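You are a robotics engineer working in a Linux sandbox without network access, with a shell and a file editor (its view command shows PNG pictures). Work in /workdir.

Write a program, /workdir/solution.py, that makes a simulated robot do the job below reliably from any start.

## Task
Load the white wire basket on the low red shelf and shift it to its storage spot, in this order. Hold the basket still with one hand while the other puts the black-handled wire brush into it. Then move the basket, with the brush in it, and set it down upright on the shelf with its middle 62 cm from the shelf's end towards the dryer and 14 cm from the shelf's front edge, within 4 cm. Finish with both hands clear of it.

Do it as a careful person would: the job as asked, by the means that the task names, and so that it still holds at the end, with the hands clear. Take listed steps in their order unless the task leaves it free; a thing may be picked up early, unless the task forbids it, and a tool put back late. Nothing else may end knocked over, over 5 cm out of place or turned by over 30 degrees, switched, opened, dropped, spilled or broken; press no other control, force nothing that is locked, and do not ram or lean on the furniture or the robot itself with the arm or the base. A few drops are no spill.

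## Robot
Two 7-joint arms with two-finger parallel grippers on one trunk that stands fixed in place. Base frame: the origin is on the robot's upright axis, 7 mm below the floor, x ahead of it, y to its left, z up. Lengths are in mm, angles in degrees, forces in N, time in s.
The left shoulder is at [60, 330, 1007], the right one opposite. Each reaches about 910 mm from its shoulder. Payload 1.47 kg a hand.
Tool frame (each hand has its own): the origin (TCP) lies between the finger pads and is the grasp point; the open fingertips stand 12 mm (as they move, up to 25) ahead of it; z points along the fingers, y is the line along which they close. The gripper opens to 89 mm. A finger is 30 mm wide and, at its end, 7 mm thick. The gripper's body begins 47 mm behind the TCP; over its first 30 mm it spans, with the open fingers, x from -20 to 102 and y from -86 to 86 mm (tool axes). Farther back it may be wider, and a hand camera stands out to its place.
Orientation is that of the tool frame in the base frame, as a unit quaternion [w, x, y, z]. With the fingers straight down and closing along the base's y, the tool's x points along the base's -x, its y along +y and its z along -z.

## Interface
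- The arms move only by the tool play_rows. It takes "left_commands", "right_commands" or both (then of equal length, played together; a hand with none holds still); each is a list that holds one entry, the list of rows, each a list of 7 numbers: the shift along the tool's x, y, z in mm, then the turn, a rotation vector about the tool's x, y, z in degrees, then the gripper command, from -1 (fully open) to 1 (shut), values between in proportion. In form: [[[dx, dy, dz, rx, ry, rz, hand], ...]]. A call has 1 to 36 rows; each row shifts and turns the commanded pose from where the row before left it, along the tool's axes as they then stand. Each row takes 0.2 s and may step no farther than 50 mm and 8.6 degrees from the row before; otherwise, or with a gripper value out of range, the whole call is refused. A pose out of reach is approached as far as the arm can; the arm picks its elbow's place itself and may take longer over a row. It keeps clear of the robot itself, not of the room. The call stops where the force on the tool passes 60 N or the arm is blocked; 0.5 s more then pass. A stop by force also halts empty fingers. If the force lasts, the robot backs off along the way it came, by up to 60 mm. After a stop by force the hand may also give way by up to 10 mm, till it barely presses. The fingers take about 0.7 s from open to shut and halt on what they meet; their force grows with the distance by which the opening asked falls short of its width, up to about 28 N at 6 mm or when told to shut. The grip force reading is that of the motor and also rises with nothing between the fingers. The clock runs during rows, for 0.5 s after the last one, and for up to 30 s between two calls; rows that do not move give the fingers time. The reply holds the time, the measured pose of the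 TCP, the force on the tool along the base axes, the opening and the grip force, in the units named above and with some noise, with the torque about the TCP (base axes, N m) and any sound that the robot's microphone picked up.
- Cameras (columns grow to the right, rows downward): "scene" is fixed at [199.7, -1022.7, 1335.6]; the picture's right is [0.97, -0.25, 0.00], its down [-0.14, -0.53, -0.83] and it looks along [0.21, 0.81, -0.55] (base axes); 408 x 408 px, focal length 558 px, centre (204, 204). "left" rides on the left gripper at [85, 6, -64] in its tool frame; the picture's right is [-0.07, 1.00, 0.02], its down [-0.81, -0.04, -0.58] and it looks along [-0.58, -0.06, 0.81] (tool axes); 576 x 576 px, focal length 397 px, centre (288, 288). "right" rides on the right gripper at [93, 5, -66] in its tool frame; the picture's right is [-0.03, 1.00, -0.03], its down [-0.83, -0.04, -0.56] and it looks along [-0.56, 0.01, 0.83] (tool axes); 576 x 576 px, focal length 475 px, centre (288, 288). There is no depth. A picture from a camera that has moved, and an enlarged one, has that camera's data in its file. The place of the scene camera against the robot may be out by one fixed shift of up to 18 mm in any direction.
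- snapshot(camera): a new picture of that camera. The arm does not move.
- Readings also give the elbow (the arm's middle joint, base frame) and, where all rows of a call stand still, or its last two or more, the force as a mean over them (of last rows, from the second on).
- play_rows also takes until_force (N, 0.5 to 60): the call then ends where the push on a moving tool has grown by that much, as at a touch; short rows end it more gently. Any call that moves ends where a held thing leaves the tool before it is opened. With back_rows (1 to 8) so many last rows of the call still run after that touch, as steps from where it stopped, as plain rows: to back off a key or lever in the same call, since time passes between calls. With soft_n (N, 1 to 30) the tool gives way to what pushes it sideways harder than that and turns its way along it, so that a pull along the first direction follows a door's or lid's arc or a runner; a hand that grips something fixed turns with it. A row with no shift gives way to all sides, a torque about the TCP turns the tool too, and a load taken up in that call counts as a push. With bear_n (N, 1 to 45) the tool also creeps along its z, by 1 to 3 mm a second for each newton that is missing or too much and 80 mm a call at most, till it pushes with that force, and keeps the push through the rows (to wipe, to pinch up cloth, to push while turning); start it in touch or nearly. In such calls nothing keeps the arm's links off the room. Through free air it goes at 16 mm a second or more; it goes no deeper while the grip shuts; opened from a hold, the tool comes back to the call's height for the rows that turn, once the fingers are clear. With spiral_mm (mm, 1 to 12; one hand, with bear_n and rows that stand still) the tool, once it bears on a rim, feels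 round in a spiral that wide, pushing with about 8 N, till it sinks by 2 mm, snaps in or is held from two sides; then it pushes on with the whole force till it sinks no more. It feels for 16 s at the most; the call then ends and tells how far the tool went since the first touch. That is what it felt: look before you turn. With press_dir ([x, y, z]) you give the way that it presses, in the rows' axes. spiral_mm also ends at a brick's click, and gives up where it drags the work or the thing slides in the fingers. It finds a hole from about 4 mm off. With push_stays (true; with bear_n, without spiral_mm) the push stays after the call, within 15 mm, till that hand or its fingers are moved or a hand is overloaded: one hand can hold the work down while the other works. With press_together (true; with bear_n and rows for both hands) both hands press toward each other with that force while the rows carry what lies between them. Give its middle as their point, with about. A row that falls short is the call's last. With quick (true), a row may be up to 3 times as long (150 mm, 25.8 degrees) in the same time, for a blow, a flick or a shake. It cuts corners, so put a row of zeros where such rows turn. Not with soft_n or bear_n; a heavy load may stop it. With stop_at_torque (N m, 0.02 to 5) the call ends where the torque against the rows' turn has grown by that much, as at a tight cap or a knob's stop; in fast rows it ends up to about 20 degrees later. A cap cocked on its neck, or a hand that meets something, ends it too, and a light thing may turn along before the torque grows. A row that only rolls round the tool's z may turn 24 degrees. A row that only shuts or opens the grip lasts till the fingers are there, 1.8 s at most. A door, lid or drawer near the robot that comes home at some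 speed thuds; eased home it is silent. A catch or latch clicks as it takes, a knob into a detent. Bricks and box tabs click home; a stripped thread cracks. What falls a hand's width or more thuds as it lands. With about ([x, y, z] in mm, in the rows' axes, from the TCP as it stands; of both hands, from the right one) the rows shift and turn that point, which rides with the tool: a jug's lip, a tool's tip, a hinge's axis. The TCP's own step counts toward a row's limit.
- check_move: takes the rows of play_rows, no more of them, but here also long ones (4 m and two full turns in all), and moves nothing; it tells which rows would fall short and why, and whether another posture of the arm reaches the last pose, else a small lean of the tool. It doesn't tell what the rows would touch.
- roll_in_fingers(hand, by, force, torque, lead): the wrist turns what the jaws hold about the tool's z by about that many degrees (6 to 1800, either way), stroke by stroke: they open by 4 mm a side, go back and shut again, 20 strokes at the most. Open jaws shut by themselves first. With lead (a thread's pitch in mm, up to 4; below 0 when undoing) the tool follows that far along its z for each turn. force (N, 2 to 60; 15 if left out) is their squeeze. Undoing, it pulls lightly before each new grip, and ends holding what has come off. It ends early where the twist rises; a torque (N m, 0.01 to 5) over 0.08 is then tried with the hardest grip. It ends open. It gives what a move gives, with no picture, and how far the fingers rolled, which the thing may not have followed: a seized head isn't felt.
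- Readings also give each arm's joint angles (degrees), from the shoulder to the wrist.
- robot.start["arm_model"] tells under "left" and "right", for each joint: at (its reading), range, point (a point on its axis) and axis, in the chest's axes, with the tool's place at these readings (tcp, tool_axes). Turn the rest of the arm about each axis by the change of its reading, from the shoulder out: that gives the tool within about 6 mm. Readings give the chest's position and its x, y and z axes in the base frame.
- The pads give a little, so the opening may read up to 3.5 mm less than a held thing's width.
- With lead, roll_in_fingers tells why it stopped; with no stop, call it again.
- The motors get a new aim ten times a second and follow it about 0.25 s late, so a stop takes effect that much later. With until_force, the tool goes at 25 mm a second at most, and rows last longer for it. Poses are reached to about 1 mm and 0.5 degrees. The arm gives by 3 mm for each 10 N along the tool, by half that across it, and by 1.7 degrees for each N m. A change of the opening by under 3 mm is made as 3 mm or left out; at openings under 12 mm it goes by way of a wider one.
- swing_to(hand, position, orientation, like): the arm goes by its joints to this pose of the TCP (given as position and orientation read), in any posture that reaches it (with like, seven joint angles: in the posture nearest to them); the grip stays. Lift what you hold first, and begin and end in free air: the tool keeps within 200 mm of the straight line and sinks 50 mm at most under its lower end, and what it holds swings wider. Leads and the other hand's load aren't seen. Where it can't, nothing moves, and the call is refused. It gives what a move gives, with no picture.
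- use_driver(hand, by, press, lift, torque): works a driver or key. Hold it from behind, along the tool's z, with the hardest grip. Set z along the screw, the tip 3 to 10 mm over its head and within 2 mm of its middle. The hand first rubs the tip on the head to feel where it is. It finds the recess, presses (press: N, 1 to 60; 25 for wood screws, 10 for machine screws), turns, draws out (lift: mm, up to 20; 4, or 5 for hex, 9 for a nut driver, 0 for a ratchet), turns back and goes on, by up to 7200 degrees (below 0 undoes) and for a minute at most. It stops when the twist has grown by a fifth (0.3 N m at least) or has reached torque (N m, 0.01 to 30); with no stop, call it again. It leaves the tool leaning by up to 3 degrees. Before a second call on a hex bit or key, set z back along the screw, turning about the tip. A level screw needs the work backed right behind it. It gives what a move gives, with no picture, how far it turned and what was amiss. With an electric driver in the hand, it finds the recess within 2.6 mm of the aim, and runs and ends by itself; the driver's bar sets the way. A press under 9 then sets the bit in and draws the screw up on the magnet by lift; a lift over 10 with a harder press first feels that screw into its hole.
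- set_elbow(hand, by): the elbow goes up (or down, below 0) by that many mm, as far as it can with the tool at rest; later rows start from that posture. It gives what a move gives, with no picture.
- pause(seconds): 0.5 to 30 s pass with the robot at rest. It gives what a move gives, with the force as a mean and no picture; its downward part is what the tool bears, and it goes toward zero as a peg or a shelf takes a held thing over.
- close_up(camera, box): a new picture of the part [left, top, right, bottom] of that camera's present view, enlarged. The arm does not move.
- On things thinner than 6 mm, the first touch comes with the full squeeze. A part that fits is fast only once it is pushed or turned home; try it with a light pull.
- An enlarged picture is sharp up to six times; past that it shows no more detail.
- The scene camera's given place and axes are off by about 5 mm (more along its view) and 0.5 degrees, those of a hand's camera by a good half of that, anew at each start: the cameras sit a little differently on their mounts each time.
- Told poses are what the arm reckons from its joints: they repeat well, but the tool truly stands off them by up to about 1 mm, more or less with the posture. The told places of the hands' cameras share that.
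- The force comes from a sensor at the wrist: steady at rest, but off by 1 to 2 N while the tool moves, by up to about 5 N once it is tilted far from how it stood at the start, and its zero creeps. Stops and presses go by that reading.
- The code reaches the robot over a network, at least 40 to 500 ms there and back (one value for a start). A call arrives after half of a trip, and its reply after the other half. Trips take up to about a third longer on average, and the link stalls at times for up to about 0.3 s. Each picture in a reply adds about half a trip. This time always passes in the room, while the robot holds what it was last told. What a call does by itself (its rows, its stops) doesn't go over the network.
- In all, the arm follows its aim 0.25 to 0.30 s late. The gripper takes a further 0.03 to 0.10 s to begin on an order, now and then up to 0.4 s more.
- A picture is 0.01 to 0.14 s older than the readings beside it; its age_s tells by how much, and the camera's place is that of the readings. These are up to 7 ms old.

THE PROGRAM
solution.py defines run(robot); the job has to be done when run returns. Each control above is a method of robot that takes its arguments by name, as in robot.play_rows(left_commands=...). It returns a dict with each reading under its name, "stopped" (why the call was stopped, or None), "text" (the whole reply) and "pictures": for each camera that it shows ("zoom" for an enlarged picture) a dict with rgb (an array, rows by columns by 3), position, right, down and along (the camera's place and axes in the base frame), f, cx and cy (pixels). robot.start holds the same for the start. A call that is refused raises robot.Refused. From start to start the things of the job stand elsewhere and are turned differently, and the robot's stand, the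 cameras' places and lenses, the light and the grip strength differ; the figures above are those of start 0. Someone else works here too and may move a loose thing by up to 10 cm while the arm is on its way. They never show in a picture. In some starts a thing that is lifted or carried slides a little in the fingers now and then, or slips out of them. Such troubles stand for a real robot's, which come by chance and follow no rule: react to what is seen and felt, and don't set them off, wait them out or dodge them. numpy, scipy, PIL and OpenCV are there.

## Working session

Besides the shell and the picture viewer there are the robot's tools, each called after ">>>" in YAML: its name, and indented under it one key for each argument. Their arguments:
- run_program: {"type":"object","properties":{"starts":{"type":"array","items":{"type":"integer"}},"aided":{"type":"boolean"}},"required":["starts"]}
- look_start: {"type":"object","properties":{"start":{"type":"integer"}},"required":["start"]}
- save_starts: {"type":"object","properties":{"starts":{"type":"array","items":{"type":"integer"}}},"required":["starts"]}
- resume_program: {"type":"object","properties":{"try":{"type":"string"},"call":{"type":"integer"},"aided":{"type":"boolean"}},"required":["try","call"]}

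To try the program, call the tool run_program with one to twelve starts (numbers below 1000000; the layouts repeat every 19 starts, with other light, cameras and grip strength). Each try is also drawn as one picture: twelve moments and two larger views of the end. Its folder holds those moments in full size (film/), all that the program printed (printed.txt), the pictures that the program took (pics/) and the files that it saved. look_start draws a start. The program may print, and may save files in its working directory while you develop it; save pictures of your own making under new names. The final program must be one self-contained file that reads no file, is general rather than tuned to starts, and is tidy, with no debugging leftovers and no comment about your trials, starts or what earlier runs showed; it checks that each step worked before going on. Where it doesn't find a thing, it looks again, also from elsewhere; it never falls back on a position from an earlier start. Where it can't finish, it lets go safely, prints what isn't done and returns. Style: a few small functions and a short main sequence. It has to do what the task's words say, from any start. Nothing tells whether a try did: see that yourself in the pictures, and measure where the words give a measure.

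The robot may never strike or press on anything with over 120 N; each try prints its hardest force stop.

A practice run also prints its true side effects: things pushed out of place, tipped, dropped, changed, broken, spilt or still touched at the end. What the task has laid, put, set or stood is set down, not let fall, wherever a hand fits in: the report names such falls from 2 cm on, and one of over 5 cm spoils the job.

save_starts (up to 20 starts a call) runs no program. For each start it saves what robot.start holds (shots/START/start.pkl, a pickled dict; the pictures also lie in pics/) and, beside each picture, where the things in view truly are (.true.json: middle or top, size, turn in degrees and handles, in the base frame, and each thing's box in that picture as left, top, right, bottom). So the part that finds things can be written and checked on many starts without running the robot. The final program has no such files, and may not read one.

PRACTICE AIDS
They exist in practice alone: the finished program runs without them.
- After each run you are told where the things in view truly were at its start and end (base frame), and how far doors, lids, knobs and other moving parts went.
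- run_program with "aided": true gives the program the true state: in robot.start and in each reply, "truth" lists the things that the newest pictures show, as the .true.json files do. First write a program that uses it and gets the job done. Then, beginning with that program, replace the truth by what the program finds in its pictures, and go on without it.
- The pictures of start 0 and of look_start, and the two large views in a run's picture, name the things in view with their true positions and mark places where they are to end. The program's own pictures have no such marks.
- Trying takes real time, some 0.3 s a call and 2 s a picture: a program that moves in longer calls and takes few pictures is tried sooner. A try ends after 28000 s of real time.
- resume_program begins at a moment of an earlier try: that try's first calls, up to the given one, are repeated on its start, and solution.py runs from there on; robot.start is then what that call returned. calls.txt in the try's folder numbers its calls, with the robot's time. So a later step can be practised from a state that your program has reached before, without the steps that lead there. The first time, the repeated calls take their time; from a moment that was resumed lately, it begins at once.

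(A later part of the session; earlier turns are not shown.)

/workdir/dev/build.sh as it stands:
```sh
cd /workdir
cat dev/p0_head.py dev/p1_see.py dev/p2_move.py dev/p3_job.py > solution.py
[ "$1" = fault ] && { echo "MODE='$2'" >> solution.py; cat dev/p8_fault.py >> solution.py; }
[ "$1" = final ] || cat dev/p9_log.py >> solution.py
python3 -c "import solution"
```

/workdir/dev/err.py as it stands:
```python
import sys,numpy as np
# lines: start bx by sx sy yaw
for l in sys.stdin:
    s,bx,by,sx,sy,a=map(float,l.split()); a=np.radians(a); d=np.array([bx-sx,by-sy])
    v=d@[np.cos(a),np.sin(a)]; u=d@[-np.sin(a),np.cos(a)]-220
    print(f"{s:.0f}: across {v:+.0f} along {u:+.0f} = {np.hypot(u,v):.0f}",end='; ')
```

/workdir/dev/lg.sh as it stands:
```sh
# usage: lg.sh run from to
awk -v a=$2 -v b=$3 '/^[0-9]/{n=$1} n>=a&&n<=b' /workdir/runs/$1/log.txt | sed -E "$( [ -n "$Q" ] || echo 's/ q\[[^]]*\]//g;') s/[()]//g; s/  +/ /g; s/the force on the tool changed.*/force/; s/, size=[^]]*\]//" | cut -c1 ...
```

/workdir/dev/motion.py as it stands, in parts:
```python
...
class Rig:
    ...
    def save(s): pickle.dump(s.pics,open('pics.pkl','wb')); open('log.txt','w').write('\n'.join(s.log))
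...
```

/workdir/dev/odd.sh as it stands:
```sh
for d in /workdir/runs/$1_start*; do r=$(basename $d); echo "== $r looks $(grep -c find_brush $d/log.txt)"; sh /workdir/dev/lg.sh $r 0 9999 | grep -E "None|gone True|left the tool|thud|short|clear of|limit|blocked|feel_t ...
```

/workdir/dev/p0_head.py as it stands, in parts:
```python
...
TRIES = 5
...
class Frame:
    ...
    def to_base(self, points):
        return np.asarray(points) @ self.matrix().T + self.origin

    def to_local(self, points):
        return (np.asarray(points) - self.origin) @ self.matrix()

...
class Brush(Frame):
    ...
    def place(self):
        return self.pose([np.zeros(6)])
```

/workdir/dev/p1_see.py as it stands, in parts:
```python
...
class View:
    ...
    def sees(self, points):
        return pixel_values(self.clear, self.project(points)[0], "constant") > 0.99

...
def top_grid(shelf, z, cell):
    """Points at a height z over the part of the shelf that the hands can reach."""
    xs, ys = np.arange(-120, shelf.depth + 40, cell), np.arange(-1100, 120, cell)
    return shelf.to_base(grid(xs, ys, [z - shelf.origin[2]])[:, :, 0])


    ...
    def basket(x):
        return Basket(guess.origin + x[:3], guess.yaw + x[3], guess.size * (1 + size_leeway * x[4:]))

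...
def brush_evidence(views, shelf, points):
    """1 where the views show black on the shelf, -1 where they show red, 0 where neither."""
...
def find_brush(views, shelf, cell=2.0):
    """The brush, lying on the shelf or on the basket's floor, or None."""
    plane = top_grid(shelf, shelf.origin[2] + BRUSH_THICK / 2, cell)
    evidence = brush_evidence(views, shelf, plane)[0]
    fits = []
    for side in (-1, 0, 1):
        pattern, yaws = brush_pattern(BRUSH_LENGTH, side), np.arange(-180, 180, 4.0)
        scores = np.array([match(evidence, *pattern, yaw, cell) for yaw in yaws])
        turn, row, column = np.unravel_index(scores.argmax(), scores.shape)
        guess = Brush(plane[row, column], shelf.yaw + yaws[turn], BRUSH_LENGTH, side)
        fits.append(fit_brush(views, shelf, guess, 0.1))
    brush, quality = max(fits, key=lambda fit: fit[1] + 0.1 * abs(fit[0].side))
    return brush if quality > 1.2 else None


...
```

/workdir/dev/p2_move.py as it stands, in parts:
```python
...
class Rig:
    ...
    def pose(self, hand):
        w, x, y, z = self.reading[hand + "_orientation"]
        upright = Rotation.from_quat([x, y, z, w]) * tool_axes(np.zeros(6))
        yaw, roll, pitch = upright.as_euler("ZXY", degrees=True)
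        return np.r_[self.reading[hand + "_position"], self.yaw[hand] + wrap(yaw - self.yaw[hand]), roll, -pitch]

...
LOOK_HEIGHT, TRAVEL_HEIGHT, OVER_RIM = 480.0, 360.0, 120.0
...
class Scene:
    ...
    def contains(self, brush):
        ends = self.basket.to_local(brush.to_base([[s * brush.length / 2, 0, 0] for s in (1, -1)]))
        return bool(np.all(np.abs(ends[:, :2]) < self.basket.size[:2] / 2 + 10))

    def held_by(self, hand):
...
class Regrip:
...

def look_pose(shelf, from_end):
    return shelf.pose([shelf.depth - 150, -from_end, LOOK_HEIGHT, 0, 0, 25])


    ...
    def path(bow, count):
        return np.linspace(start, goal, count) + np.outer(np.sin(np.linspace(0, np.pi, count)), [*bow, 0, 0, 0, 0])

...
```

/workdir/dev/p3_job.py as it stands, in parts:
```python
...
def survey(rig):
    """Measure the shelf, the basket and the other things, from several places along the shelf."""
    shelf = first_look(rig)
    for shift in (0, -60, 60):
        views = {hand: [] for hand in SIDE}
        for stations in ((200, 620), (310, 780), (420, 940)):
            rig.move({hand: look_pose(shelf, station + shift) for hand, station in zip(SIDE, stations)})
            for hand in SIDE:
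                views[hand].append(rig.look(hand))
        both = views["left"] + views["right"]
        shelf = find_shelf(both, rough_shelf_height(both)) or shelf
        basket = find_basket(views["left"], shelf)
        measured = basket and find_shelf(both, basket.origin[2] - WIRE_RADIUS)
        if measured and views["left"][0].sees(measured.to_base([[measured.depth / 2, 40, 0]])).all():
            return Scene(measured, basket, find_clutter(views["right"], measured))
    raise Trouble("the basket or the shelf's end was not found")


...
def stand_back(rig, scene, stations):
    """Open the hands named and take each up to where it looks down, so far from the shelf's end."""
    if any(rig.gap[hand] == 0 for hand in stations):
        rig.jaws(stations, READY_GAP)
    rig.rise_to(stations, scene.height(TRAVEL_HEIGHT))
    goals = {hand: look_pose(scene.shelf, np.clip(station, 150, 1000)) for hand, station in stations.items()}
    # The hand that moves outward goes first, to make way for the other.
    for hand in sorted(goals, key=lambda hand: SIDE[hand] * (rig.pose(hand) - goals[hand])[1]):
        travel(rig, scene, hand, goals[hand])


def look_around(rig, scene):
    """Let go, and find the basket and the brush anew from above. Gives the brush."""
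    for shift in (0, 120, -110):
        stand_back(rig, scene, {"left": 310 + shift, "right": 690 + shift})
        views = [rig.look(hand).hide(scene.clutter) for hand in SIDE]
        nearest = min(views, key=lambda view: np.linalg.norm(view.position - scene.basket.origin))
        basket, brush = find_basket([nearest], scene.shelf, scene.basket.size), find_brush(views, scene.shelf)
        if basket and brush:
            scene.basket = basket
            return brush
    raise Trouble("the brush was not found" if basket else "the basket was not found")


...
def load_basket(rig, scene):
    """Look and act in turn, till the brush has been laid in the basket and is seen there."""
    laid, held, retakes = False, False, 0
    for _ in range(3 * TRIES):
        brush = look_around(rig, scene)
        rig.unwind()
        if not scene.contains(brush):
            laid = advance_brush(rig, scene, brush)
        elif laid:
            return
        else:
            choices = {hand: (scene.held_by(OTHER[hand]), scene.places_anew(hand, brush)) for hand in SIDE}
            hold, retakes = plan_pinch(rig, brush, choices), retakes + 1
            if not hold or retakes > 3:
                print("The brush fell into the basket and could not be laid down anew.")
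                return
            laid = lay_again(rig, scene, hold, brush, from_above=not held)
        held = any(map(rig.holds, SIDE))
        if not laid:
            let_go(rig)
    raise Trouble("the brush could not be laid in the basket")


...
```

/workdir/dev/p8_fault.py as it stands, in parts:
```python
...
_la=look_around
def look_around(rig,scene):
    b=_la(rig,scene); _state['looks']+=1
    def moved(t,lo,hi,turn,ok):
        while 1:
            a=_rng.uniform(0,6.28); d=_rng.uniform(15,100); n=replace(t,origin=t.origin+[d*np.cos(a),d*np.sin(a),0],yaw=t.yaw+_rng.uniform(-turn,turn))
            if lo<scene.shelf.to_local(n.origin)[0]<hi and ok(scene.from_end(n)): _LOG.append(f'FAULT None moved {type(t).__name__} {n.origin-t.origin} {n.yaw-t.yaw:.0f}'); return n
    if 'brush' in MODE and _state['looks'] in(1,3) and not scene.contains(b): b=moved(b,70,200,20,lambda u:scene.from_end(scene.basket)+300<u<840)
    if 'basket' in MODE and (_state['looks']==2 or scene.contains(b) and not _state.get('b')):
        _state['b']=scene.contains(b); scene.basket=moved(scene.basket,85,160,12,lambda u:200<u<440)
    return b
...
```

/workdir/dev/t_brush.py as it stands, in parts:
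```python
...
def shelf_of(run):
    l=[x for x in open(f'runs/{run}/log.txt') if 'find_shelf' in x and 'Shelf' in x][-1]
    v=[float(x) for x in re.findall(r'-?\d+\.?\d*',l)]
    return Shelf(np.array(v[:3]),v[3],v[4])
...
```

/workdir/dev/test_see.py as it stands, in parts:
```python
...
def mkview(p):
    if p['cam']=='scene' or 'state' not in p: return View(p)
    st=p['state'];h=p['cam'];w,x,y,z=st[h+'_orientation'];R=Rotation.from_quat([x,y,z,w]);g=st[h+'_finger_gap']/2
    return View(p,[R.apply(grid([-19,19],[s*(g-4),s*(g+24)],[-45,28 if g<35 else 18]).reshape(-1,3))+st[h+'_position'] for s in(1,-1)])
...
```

```bash
cd /workdir; sh dev/odd.sh 038 | cut -c1-170 | head -70; Q=1 sh dev/lg.sh 038_start109 36 95 | grep -v "fit_brush" | cut -c1-190
```

```text
== 038_start101 looks 4
== 038_start103 looks 4
== 038_start104 looks 4
== 038_start107 looks 4
== 038_start108 looks 4
== 038_start109 looks 15
56 t112.6 feel_to<take_brush |l 367 -306 514 a 108 0 -27 g 45.9 STOP row 6 left hand: force
77 t163.2 feel_to<take_brush |l 368 -310 513 a 107 0 -27 g 45.9 STOP row 6 left hand: force
97 t207.2 feel_to<take_brush |r 391 -381 512 a -72 8 0 g 46.5 STOP row 6 right hand: force
116 t245.1 feel_to<take_brush |r 391 -382 512 a -72 8 -0 g 45.6 STOP row 6 right hand: force
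136 t284.7 feel_to<take_brush |r 391 -381 512 a -72 8 -0 g 45.6 STOP row 6 right hand: force
155 t323.0 feel_to<take_brush |r 391 -380 512 a -73 8 -0 g 45.6 STOP row 6 right hand: force
174 t361.8 feel_to<take_brush |r 393 -381 512 a -73 8 -0 g 45.6 STOP row 6 right hand: force
194 t401.1 feel_to<take_brush |r 393 -381 512 a -73 8 0 g 45.6 STOP row 5 right hand: force
214 t439.9 feel_to<take_brush |r 393 -381 512 a -73 8 -0 g 45.9 STOP row 5 right hand: force
234 t481.4 feel_to<take_brush |r 392 -380 512 a -73 8 0 g 45.9 STOP row 6 right hand: force
253 t519.9 feel_to<take_brush |r 394 -380 512 a -72 8 -0 g 45.9 STOP row 6 right hand: force
272 t558.2 feel_to<take_brush |r 393 -382 512 a -73 8 -0 g 45.9 STOP row 6 right hand: force
291 t597.1 feel_to<take_brush |r 392 -380 515 a -73 16 0 g 45.9 STOP row 5 right hand: force
310 t635.7 feel_to<take_brush |r 394 -378 515 a -72 16 -0 g 45.9 STOP row 6 right hand: force
== 038_start110 looks 4
== 038_start113 looks 4
== 038_start114 looks 4
== 038_start115 looks 4
== 038_start116 looks 6
82 t176.3 travel<lay_brush |r 517 -51 728 a -75 0 -15 g 0.0 STOP row 9 right hand: the held thing left the tool; t thud
83 t177.6 touch_down<let_go |l 572 219 615 a -14 -1 30 g 14.7 STOP row 3 left hand: force
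114 t236.9 travel<lay_brush |r 537 -68 519 a 112 -16 -15 g 0.0 STOP row 1 right hand: the held thing left the tool; t
115 t238.2 touch_down<let_go |l 574 223 615 a -14 -1 30 g 14.7 STOP row 3 left hand: force
== 038_start117 looks 4
36 t71.8 rise_to<lay_brush |r 392 -387 823 a -71 -0 0 F 0.4 0.3 -0.4 g 38.4 q[-7 -10 -3 155 -1 35 62]
37 t73.0 jaws<let_go |l 564 -242 944 a -41 -0 25 F -0.3 1.0 0.5 g 50.1 q[42 45 13 65 -16 47 16] |r 392 -387 823 a -71 -0 0 F 0.1 0.1 -0.3 g 50.4 q[-7 -10 -3 155 -1 35 62]
38 t75.3 rise_to<travel |r 393 -388 943 a -71 -0 0 F 0.3 -0.2 0.1 g 50.4 q[-8 -24 -2 145 -1 60 63]
39 t77.5 travel<stand_back |r 321 -518 944 a -41 -0 25 F -0.2 0.5 -0.7 g 50.4 q[-20 -50 -17 168 -26 39 25]
40 t78.5 raise_elbows<travel |r 322 -518 944 a -41 0 25 F -0.3 0.1 -0.5 g 50.4 q[-28 -49 -8 168 -14 36 17]
41 t79.4 raise_elbows<travel |r 322 -518 944 a -41 0 25 F -0.2 0.1 -0.4 g 50.4 q[-28 -49 -8 168 -15 36 17]
42 t80.6 travel<stand_back |l 572 -233 944 a -41 -0 25 F -0.2 0.8 0.4 g 50.1 q[40 45 13 66 -16 46 15]
43 t81.5 raise_elbows<travel |l 572 -233 944 a -41 -0 25 F -0.3 0.8 0.2 g 50.1 q[40 45 13 66 -16 46 15]
44 snap left #11 look<look_around
45 snap right #12 look<look_around
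 fit_basket Basket[ 619.3, -209.1, 467. ], yaw=-37.01, 0.92
 find_brush Brush[ 393.6, -388.1, 473.1], yaw=-71.62, length=171.40, side=0
 plan_regrip 'right', [ 90. , -540.2], 303.75, -1.04
 plan_regrip 'right', [ 102.8, -544.3], -71.62, -1.41
46 t91.1 travel<stand_back |r 167 -695 944 a -41 0 25 F -0.2 0.3 -0.2 g 50.4 q[-36 -40 -45 155 -21 36 -22]
47 t92.3 raise_elbows<travel |r 167 -695 944 a -41 0 25 F 0.1 -0.1 -0.3 g 50.4 q[-57 -31 -23 156 6 34 -42]
48 t93.4 raise_elbows<travel |r 167 -695 944 a -41 0 25 F -0.3 0.1 -0.5 g 50.4 q[-69 -29 -10 155 18 35 -51]
49 t94.3 raise_elbows<travel |r 167 -695 944 a -41 0 25 F -0.1 0.2 -0.5 g 50.4 q[-69 -29 -10 155 18 35 -51]
50 t95.6 jaws<take_brush |l 572 -233 944 a -41 -0 25 F -0.4 0.9 0.4 g 45.9 q[40 45 13 66 -16 46 15]
51 t101.6 travel<take_brush |l 346 -243 824 a 108 -0 -27 F 0.4 0.5 -0.2 g 45.9 q[69 30 -5 111 24 13 151]
52 t102.5 raise_elbows<travel |l 346 -243 825 a 108 -0 -27 F 0.6 0.6 -0.3 g 45.9 q[69 30 -5 111 24 13 151]
53 t104.6 take_brush<take_firmly |l 356 -275 669 a 108 0 -27 F 0.4 0.7 0.0 g 45.9 q[64 56 3 96 28 1 145]
54 t110.3 feel_to<take_brush |l 364 -300 544 a 108 0 -27 F 0.5 0.6 0.3 g 45.9 q[65 81 2 71 28 2 146]
55 snap left #13 look<take_brush
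 brush_is_gone False
56 t112.6 feel_to<take_brush |l 367 -306 514 a 108 0 -27 F 0.3 0.6 0.9 g 45.9 q[66 89 1 61 27 4 147] STOP row 6 left hand: force
57 t113.7 touch_down<take_brush |l 367 -307 514 a 108 0 -27 F 0.4 0.4 0.5 g 45.9 q[66 89 1 61 28 4 147] STOP row 2 left hand: force
58 t115.0 jaws<let_go |l 367 -307 514 a 108 0 -27 F 0.5 0.8 0.0 g 50.1 q[66 89 1 61 28 4 147] |r 167 -695 944 a -41 0 25 F -0.1 -0.1 -0.2 g 50.4 q[-71 -29 -8 155 19 35 -52]
59 t118.2 rise_to<stand_back |l 366 -306 824 a 108 0 -27 F 0.4 0.4 -0.6 g 50.1 q[75 41 -12 93 28 21 152]
60 t119.7 rise_to<travel |l 366 -307 943 a 108 0 -27 F 0.8 0.7 -1.2 g 50.1 q[78 32 -18 89 22 36 158]
61 t126.4 travel<stand_back |l 572 -234 944 a -41 0 26 F -0.3 1.1 0.5 g 50.1 q[46 44 4 67 -8 44 12]
62 t127.3 raise_elbows<travel |l 572 -234 944 a -41 0 26 F -0.3 1.1 0.2 g 50.1 q[46 44 4 67 -8 44 12]
63 t130.3 travel<stand_back |r 321 -519 943 a -41 0 25 F -0.5 0.0 0.0 g 50.4 q[-56 -52 25 168 28 39 -13]
64 t131.6 raise_elbows<travel |r 321 -519 944 a -41 0 25 F 0.0 0.1 0.1 g 50.4 q[-36 -49 1 169 -3 35 9]
65 t132.5 raise_elbows<travel |r 321 -519 944 a -41 0 25 F 0.0 0.4 0.0 g 50.4 q[-36 -49 1 169 -3 35 9]
66 snap left #14 look<look_around
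67 snap right #15 look<look_around
 fit_basket Basket[ 619.2, -209.7, 467. ], yaw=-37.00, 0.94
 find_brush Brush[ 393.7, -390.2, 473.1], yaw=-72.25, length=171.73, side=0
 plan_regrip 'right', [ 90. , -540.7], 303.75, -1.04
 plan_regrip 'right', [ 104.3, -545.8], -72.25, -1.52
68 t142.6 travel<stand_back |r 166 -695 944 a -41 -0 25 F -0.2 0.0 -0.3 g 50.4 q[-44 -36 -37 156 -10 34 -30]
69 t143.8 raise_elbows<travel |r 167 -695 944 a -41 -0 25 F -0.2 0.4 -0.1 g 50.4 q[-61 -31 -19 156 10 34 -45]
70 t144.6 raise_elbows<travel |r 167 -695 944 a -41 -0 25 F 0.1 0.3 -0.1 g 50.4 q[-61 -31 -19 156 10 34 -45]
71 t145.8 jaws<take_brush |l 572 -234 944 a -42 0 26 F -0.4 1.0 0.3 g 45.9 q[46 44 4 67 -8 44 11]
72 t151.8 travel<take_brush |l 347 -245 826 a 108 0 -27 F 0.4 0.5 -0.1 g 45.9 q[75 31 -11 110 33 15 145]
73 t152.7 raise_elbows<travel |l 347 -246 826 a 108 0 -27 F 0.3 0.6 -0.1 g 45.9 q[75 31 -11 110 32 15 145]
74 t154.8 take_brush<take_firmly |l 357 -277 670 a 108 -0 -27 F 0.5 0.7 0.1 g 45.9 q[67 56 0 94 38 3 137]
75 t160.7 feel_to<take_brush |l 365 -302 545 a 108 0 -27 F 0.4 0.4 -0.2 g 45.9 q[67 81 0 69 37 4 138]
76 snap left #16 look<take_brush
 brush_is_gone False
77 t163.2 feel_to<take_brush |l 368 -310 513 a 107 0 -27 F 0.4 0.5 0.7 g 45.9 q[67 90 -1 58 36 6 140] STOP row 6 left hand: force
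78 t164.2 touch_down<take_brush |l 367 -308 513 a 107 0 -27 F 0.2 0.7 0.9 g 45.9 q[67 90 -1 59 36 6 140] STOP row 2 left hand: force
79 t166.3 jaws<let_go |l 368 -308 514 a 107 -0 -27 F 0.7 0.4 -0.3 g 50.1 q[68 89 -1 59 36 6 140] |r 166 -695 944 a -41 -0 25 F 0.1 0.1 -0.1 g 50.4 q[-61 -31 -19 156 10 34 -45]
80 t169.4 rise_to<stand_back |l 367 -309 823 a 107 -0 -27 F 0.3 0.5 -0.6 g 50.1 q[78 42 -16 92 34 22 147]
81 t171.0 rise_to<travel |l 367 -308 944 a 107 -0 -27 F 0.5 0.4 -0.1 g 50.1 q[82 32 -22 88 26 36 154]
82 t177.1 travel<stand_back |l 572 -232 944 a -41 -0 25 F -0.3 1.3 0.4 g 50.1 q[49 44 -0 66 -4 45 10]
83 t178.0 raise_elbows<travel |l 572 -232 944 a -41 -0 25 F -0.2 1.1 0.2 g 50.1 q[49 44 -0 66 -4 45 10]
84 t180.2 travel<stand_back |r 322 -519 943 a -41 -0 25 F 0.2 0.2 -0.6 g 50.4 q[-48 -50 16 168 16 36 -4]
85 t181.3 raise_elbows<travel |r 322 -519 943 a -41 -0 25 F 0.0 0.6 0.2 g 50.4 q[-41 -49 8 169 5 35 3]
86 t182.2 raise_elbows<travel |r 322 -519 943 a -41 -0 25 F -0.3 0.3 -0.2 g 50.4 q[-40 -49 7 169 4 35 4]
87 snap left #17 look<look_around
88 snap right #18 look<look_around
 fit_basket Basket[ 619.2, -209.3, 466.8], yaw=-37.01, 0.93
 find_brush Brush[ 394.6, -391.9, 473.1], yaw=-72.36, length=171.53, side=0
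 plan_regrip 'right', [ 90. , -540.5], 303.75, -1.04
 plan_regrip 'right', [ 106.1, -546.5], -72.36, -1.61
 plan_pinch 'right', [-12. , 0. , 16.7, 0. , 8. , 0. ]
89 t192.0 travel<stand_back |l 667 -125 944 a -41 0 25 F -0.2 1.3 0.2 g 50.1 q[35 43 3 68 0 44 -5]
90 t192.9 raise_elbows<travel |l 667 -125 944 a -41 0 25 F -0.3 0.9 0.1 g 50.1 q[35 43 3 68 0 44 -5]
91 t193.8 jaws<take_brush |r 322 -519 943 a -41 -0 25 F -0.3 0.4 0.0 g 46.5 q[-40 -49 7 169 4 35 4]
92 t196.5 travel<take_brush |r 391 -380 825 a -72 8 -0 F 0.1 0.2 0.1 g 46.5 q[-35 -16 27 160 23 29 45]
93 t197.3 raise_elbows<travel |r 390 -380 826 a -72 8 -0 F 0.0 0.2 0.5 g 46.5 q[-34 -16 27 160 23 29 44]
94 t199.3 take_brush<advance_brush |r 392 -381 669 a -72 8 0 F 0.3 0.1 -0.3 g 46.5 q[-22 26 11 158 4 -10 56]
95 t204.9 feel_to<take_brush |r 391 -381 545 a -73 8 -0 F 0.1 0.5 0.2 g 46.5 q[-17 56 5 144 -0 -27 58]
```

View /workdir/runs/038_start109/film.png

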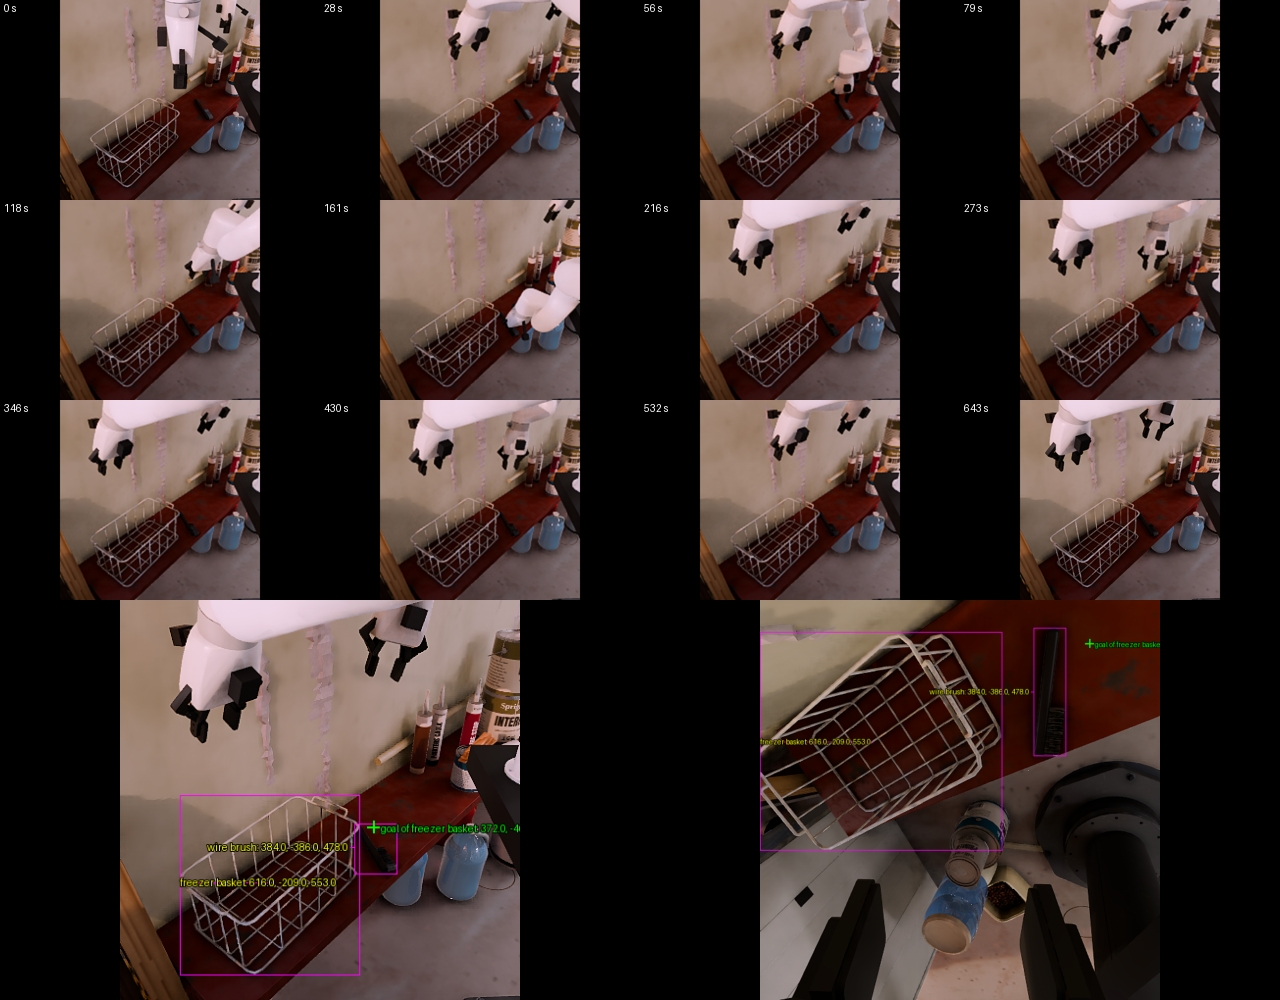

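```bash
cd /workdir && grep -E "fit_brush|find_brush|find_shelf" runs/038_start109/log.txt | head -16; cat dev/t_brush.py; cat dev/mont.py; python3 - <<'EOF'
import pickle,numpy as np
from PIL import Image
P=pickle.load(open('/workdir/runs/038_start109/pics.pkl','rb'))
im=np.hstack([P[11]['rgb'],P[12]['rgb']])
im=(255*(im/255.)**0.6).astype(np.uint8)
Image.fromarray(im).save('/workdir/dev/m.png')
EOF
```

```text
    find_shelf Shelf(([669.1,  94.2, 471.5]), yaw=(-41.25), depth=(288.0))
    find_shelf Shelf(([674.8,  83.9, 471.5]), yaw=(-41.25), depth=(280.0))
    find_shelf Shelf(([675.2,  88.9, 463.6]), yaw=(-41.25), depth=(285.0))
    fit_brush (-1, (1.54))
    fit_brush (0, (1.55))
    fit_brush (1, (1.83))
    find_brush Brush(([ 293.5, -509.1,  473.1]), yaw=(104.64), length=(183.92), side=1)
    fit_brush (-1, (1.21))
    fit_brush (0, (1.71))
    fit_brush (1, (1.39))
    find_brush Brush(([ 393.6, -388.1,  473.1]), yaw=(-71.62), length=(171.40), side=0)
    fit_brush (-1, (1.21))
    fit_brush (0, (1.71))
    fit_brush (1, (1.39))
    find_brush Brush(([ 393.7, -390.2,  473.1]), yaw=(-72.25), length=(171.73), side=0)
    fit_brush (-1, (1.21))
import sys; sys.path.insert(0,'dev')
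import test_see as T
from test_see import *
import re
from multiprocessing import Pool
def shelf_of(run):
    l=[x for x in open(f'runs/{run}/log.txt') if 'find_shelf' in x and 'Shelf' in x][-1]
    v=[float(x) for x in re.findall(r'-?\d+\.?\d*',l)]
    return Shelf(np.array(v[:3]),v[3],v[4])
def one(a):
    run,i=a; P=pickle.load(open(f'runs/{run}/pics.pkl','rb')); S=shelf_of(run)
    V=[mkview(p) for p in P[i:i+2]]
    fits=[]; f0=T.fit_brush
    def spy(*a): r=f0(*a); fits.append(r); return r
    T.fit_brush=spy; find_brush(V,S); b,qq=max(fits,key=lambda f:f[1]+0.1*abs(f[0].side)); qs=[round(float(f[1]),2) for f in fits]; fits.clear()
    for v in V: cv2.fillConvexPoly(v.clear,cv2.convexHull(np.int32(v.project(b.to_base(grid([-110,110],[-45,45],[0]).reshape(-1,3)))[0])),0)
    find_brush(V,S); fb,fq=max(fits,key=lambda f:f[1]); T.fit_brush=f0
    return f"{run} {i} at {S.to_local(b.origin)[:2].round()} y{b.yaw:.0f} L{b.length:.0f} s{b.side} {qs} | false {fq:.2f} {S.to_local(fb.origin)[:2].round()}"
if __name__=='__main__':
    J=[]
    for pat in sys.argv[1:]:
      for f in sorted(glob.glob(f'runs/{pat}/pics.pkl')):
        P=pickle.load(open(f,'rb')); I=[i for i,p in enumerate(P) if 'look_around' in p['tag']][::2]
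        J+=[(f.split('/')[1],i) for i in sorted(set(I[:1]+I[-2:]))]
    with Pool(2) as p: print('\n'.join(p.map(one,J)))
import sys
from PIL import Image
def mont(files,out,cols=3,sz=576):
    rows=(len(files)+cols-1)//cols
    M=Image.new('RGB',(sz*cols,sz*rows))
    for i,f in enumerate(files):
        im=Image.open(f) if isinstance(f,str) else Image.fromarray(f)
        M.paste(im.convert('RGB').resize((sz,sz),Image.LANCZOS),(sz*(i%cols),sz*(i//cols)))
    M.save(out)
if __name__=='__main__': mont(sys.argv[3:],'/workdir/dev/m.png',int(sys.argv[1]),int(sys.argv[2]))
```

View /workdir/dev/m.png

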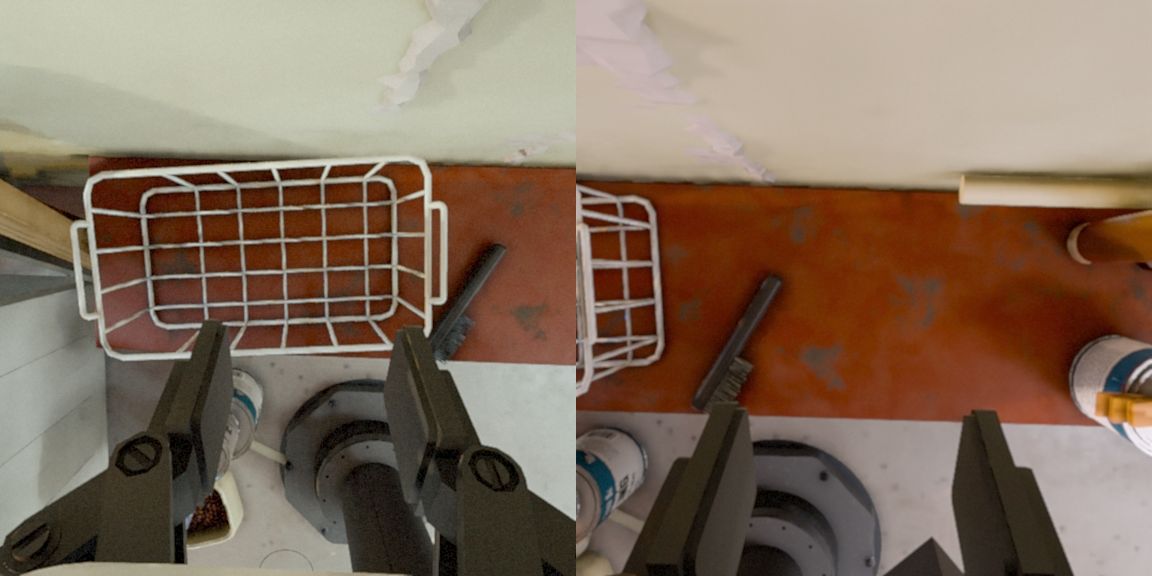

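```bash
cd /workdir && cat dev/test_see.py | head -30; cat > dev/t_ev.py <<'EOF'
import sys; sys.path.insert(0,'dev')
from t_brush import *
from PIL import Image
run,i=sys.argv[1],int(sys.argv[2])
P=pickle.load(open(f'runs/{run}/pics.pkl','rb')); S=shelf_of(run); V=[mkview(p) for p in P[i:i+2]]
fits=[]; f0=T.fit_brush
def spy(*a): r=f0(*a); fits.append(r); return r
T.fit_brush=spy; find_brush(V,S)
for b,q in fits: print(S.to_local(b.origin).round(),round(b.yaw),round(b.length),b.side,round(q,2))
plane=top_grid(S,S.origin[2]+9.5,1.0)
c=int(S.to_local(fits[1][0].origin)[1]+1100)
E=[brush_evidence(v,S,plane)[0][::-1,max(c-190,0):c+190][:,::-1] for v in(V[:1],V[1:],V)]
Image.fromarray(np.uint8(127+127*np.hstack(E))).save('dev/m.png')
EOF
python3 dev/t_ev.py 038_start109 11
```

```text
import sys,glob,pickle,time
exec(open('dev/p0_head.py').read()+open('dev/p1_see.py').read())
np.set_printoptions(suppress=True,precision=1,linewidth=200)
def mkview(p):
    if p['cam']=='scene' or 'state' not in p: return View(p)
    st=p['state'];h=p['cam'];w,x,y,z=st[h+'_orientation'];R=Rotation.from_quat([x,y,z,w]);g=st[h+'_finger_gap']/2
    return View(p,[R.apply(grid([-19,19],[s*(g-4),s*(g+24)],[-45,28 if g<35 else 18]).reshape(-1,3))+st[h+'_position'] for s in(1,-1)])
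Q=[]
_fb=fit_basket
def fit_basket(*a): r=_fb(*a); Q.append(round(float(r[1]),2)); return r
_fr=fit_brush
def fit_brush(*a): r=_fr(*a); Q.append(round(float(r[1]),2)); return r
def q(): r=list(Q); Q.clear(); return r
if __name__=='__main__':
  for f in sorted(glob.glob('runs/00[78]_start*/pics.pkl')):
    P=pickle.load(open(f,'rb')); T={}
    for p in P:
        for t in p['truth']: T.setdefault(t['name'],t)
    sh=T['low red shelf']; TS=Frame(np.array(sh['top']),sh['yaw']); TS=Frame(TS.to_base([-140,840,0]),sh['yaw'])
    V=lambda tags,cams=('left','right','scene'):[mkview(p) for p in P if p['tag'] in tags and p['cam'] in cams]
    se=lambda s: f"{TS.to_local(s.origin).round().astype(int)} {s.yaw-TS.yaw:.1f} d{s.depth:.0f}" if s else None
    tb=T['freezer basket']; be=lambda b: f"{(b.origin-[*tb['centre'][:2],tb['foot_top_z'][0]+3.5]).round().astype(int)} {wrap(b.yaw-tb['yaw'],180):.1f} {max(q())}" if b else f'None {q()}'
    tr=T['wire brush']; re=lambda b: f"{Frame(np.array(tr['centre']),tr['yaw']).to_local(b.origin)[:2].round().astype(int)} {wrap(b.yaw-tr['yaw']):.0f} L{b.length:.0f} s{b.side} {q()}" if b else f'None {q()}'
    t0=time.time(); v=V(('start','lookout'),('left','right')); z=rough_shelf_height(v); s0=find_shelf(V(('lookout',),('left','right')),z)
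    z=rough_shelf_height(V(('survey',))); s1=find_shelf(V(('survey',)),z); b=find_basket(V(('survey',),('left',)),s1); s2=find_shelf(V(('survey',)),b.origin[2]-3.5)
    print(f.split('/')[1][9:],'rough',se(s0),round(z-sh['top'][2]),'fine',se(s2),'B',be(b),b.size,'ends',[be(find_basket([v],s2,b.size)) for v in V(('end',))])
    if 'brush' in sys.argv: print('      brush',re(find_brush(V(('survey',),('right',)),s2)),'|',re(find_brush(V(('above',)),s2)),f'{time.time()-t0:.0f}s')
[  99. -544.   10.] 111 173 -1 1.21
[ 103. -545.   10.] -72 172 0 1.71
[ 101. -543.   10.] 108 172 1 1.4
```

View /workdir/dev/m.png

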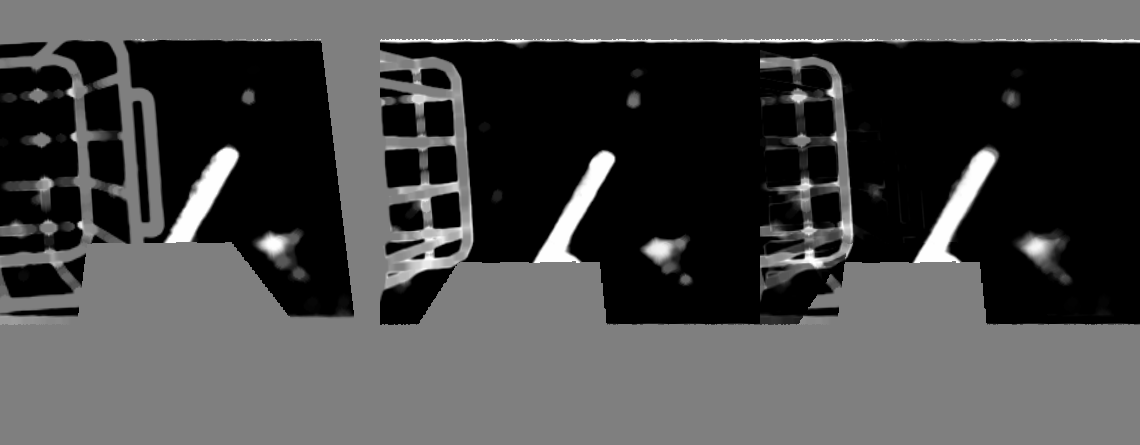

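```bash
cd /workdir && python3 - <<'EOF'
import re
def sub(p,a,b):
    s=open(p).read(); assert s.count(a)==1,(p,a,s.count(a)); open(p,'w').write(s.replace(a,b))
sub('dev/p0_head.py','''        return self.pose([np.zeros(6)])
''','''        return self.pose([np.zeros(6)])

    def ends(self):
        return self.to_base([[s * self.length / 2, 0, 0] for s in (1, -1)])
''')
sub('dev/p2_move.py','''        ends = self.basket.to_local(brush.to_base([[s * brush.length / 2, 0, 0] for s in (1, -1)]))
        return bool(np.all(np.abs(ends[:, :2]) < self.basket.size[:2] / 2 + 10))
''','''        return bool(np.all(np.abs(self.basket.to_local(brush.ends())[:, :2]) < self.basket.size[:2] / 2 + 10))
''')
sub('dev/p1_see.py','''    return brush if quality > 1.2 else None
''','''    bristles_may_be_hidden = brush.side == 0 and not sum(view.sees(brush.ends()) for view in views).all()
    return brush if quality > 1.2 and not bristles_may_be_hidden else None
''')
sub('dev/p2_move.py','''def look_pose(shelf, from_end):
    return shelf.pose([shelf.depth - 150, -from_end, LOOK_HEIGHT, 0, 0, 25])
''','''def look_pose(shelf, from_end, pitch):
    return shelf.pose([shelf.depth - 150, -from_end, LOOK_HEIGHT, 0, 0, pitch])
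''')
sub('dev/p3_job.py','look_pose(shelf, station + shift)','look_pose(shelf, station + shift, 25)')
sub('dev/p3_job.py','look_pose(scene.shelf, np.clip(station, 150, 1000))','look_pose(scene.shelf, np.clip(station, 150, 1000), 18)')
sub('dev/p3_job.py','''def look_around(rig, scene):
    """Let go, and find the basket and the brush anew from above. Gives the brush."""
    for shift in (0, 120, -110):
''','''def look_around(rig, scene, first_viewpoint=0):
    """Let go, and find the basket and the brush anew from above. Gives the brush."""
    for shift in np.roll((0, 120, -110), -first_viewpoint):
''')
sub('dev/p3_job.py','''    for _ in range(3 * TRIES):
        brush = look_around(rig, scene)
''','''    for attempt in range(3 * TRIES):
        brush = look_around(rig, scene, attempt // 4)
''')
sub('dev/p8_fault.py','''def look_around(rig,scene):
    b=_la(rig,scene);''','''def look_around(rig,scene,*a):
    b=_la(rig,scene,*a);''')
EOF
python3 - <<'EOF'
# camera mounts and lenses over all logged runs: where do the finger mask and the picture's top fall for a given pitch
import glob,pickle,numpy as np
from scipy.spatial.transform import Rotation
rows=[]
for f in sorted(glob.glob('/workdir/runs/0[23][5-8]_start*/pics.pkl')):
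    P=pickle.load(open(f,'rb'))
    for p in P[:2]:
        st=p['state'];h=p['cam'];w,x,y,z=st[h+'_orientation'];R=Rotation.from_quat([x,y,z,w]).inv()
        c=R.apply(np.array(p['position'])-st[h+'_position']); a=R.apply(p['along'])
        rows.append([c[0],c[2],np.degrees(np.arctan2(-a[0],a[2])),p['f']])
r=np.array(rows); print(len(r),r.min(0).round(),r.max(0).round())
for pitch in(25,20,18,15):
    p=np.radians(pitch); x=132+r[:,0]*np.cos(p)+r[:,1]*np.sin(p); z=480+r[:,0]*np.sin(p)-r[:,1]*np.cos(p)
    m=x-z*np.tan(np.arctan2(r[:,0]-19,28-r[:,1])-p); top=x+(z-155)*np.tan(np.arctan(288/r[:,3])-np.radians(r[:,2])+p)
    print(pitch,'mask',np.percentile(m,[0,50,100]).round(),'top at rim',np.percentile(top,[0,10,50,100]).round())
EOF
```

```text
92 [ 84. -70.  27. 386.] [ 96. -63.  36. 487.]
25 mask [49. 65. 84.] top at rim [346. 362. 394. 478.]
20 mask [ 4. 21. 41.] top at rim [312. 326. 356. 433.]
18 mask [-15.   3.  24.] top at rim [299. 313. 342. 416.]
15 mask [-43. -25.  -4.] top at rim [280. 294. 322. 392.]
```

```bash
cd /workdir && sh dev/build.sh; python3 dev/err.py <<'EOF'
101 587 -91 595 -305 0
103 541 -62 552 -281 3
107 515 -197 496 -415 -4
113 558 -163 557 -385 1
116 554 -128 563 -360 3
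117 597 -60 611 -270 4
114 513 -145 500 -369 -3
115 528 -200 506 -419 -5
110 520 -122 510 -340 -2
108 543 -194 522 -418 -5
104 502 -127 491 -349 -2
EOF
```

```text
101: across -8 along -6 = 10; 103: across +0 along -1 = 1; 107: across +4 along -1 = 4; 113: across +5 along +2 = 5; 116: across +3 along +12 = 13; 117: across +1 along -10 = 10; 114: across +1 along +4 = 5; 115: across +3 along +0 = 3; 110: across +2 along -2 = 3; 108: across +1 along +5 = 5; 104: across +3 along +2 = 4; 
```

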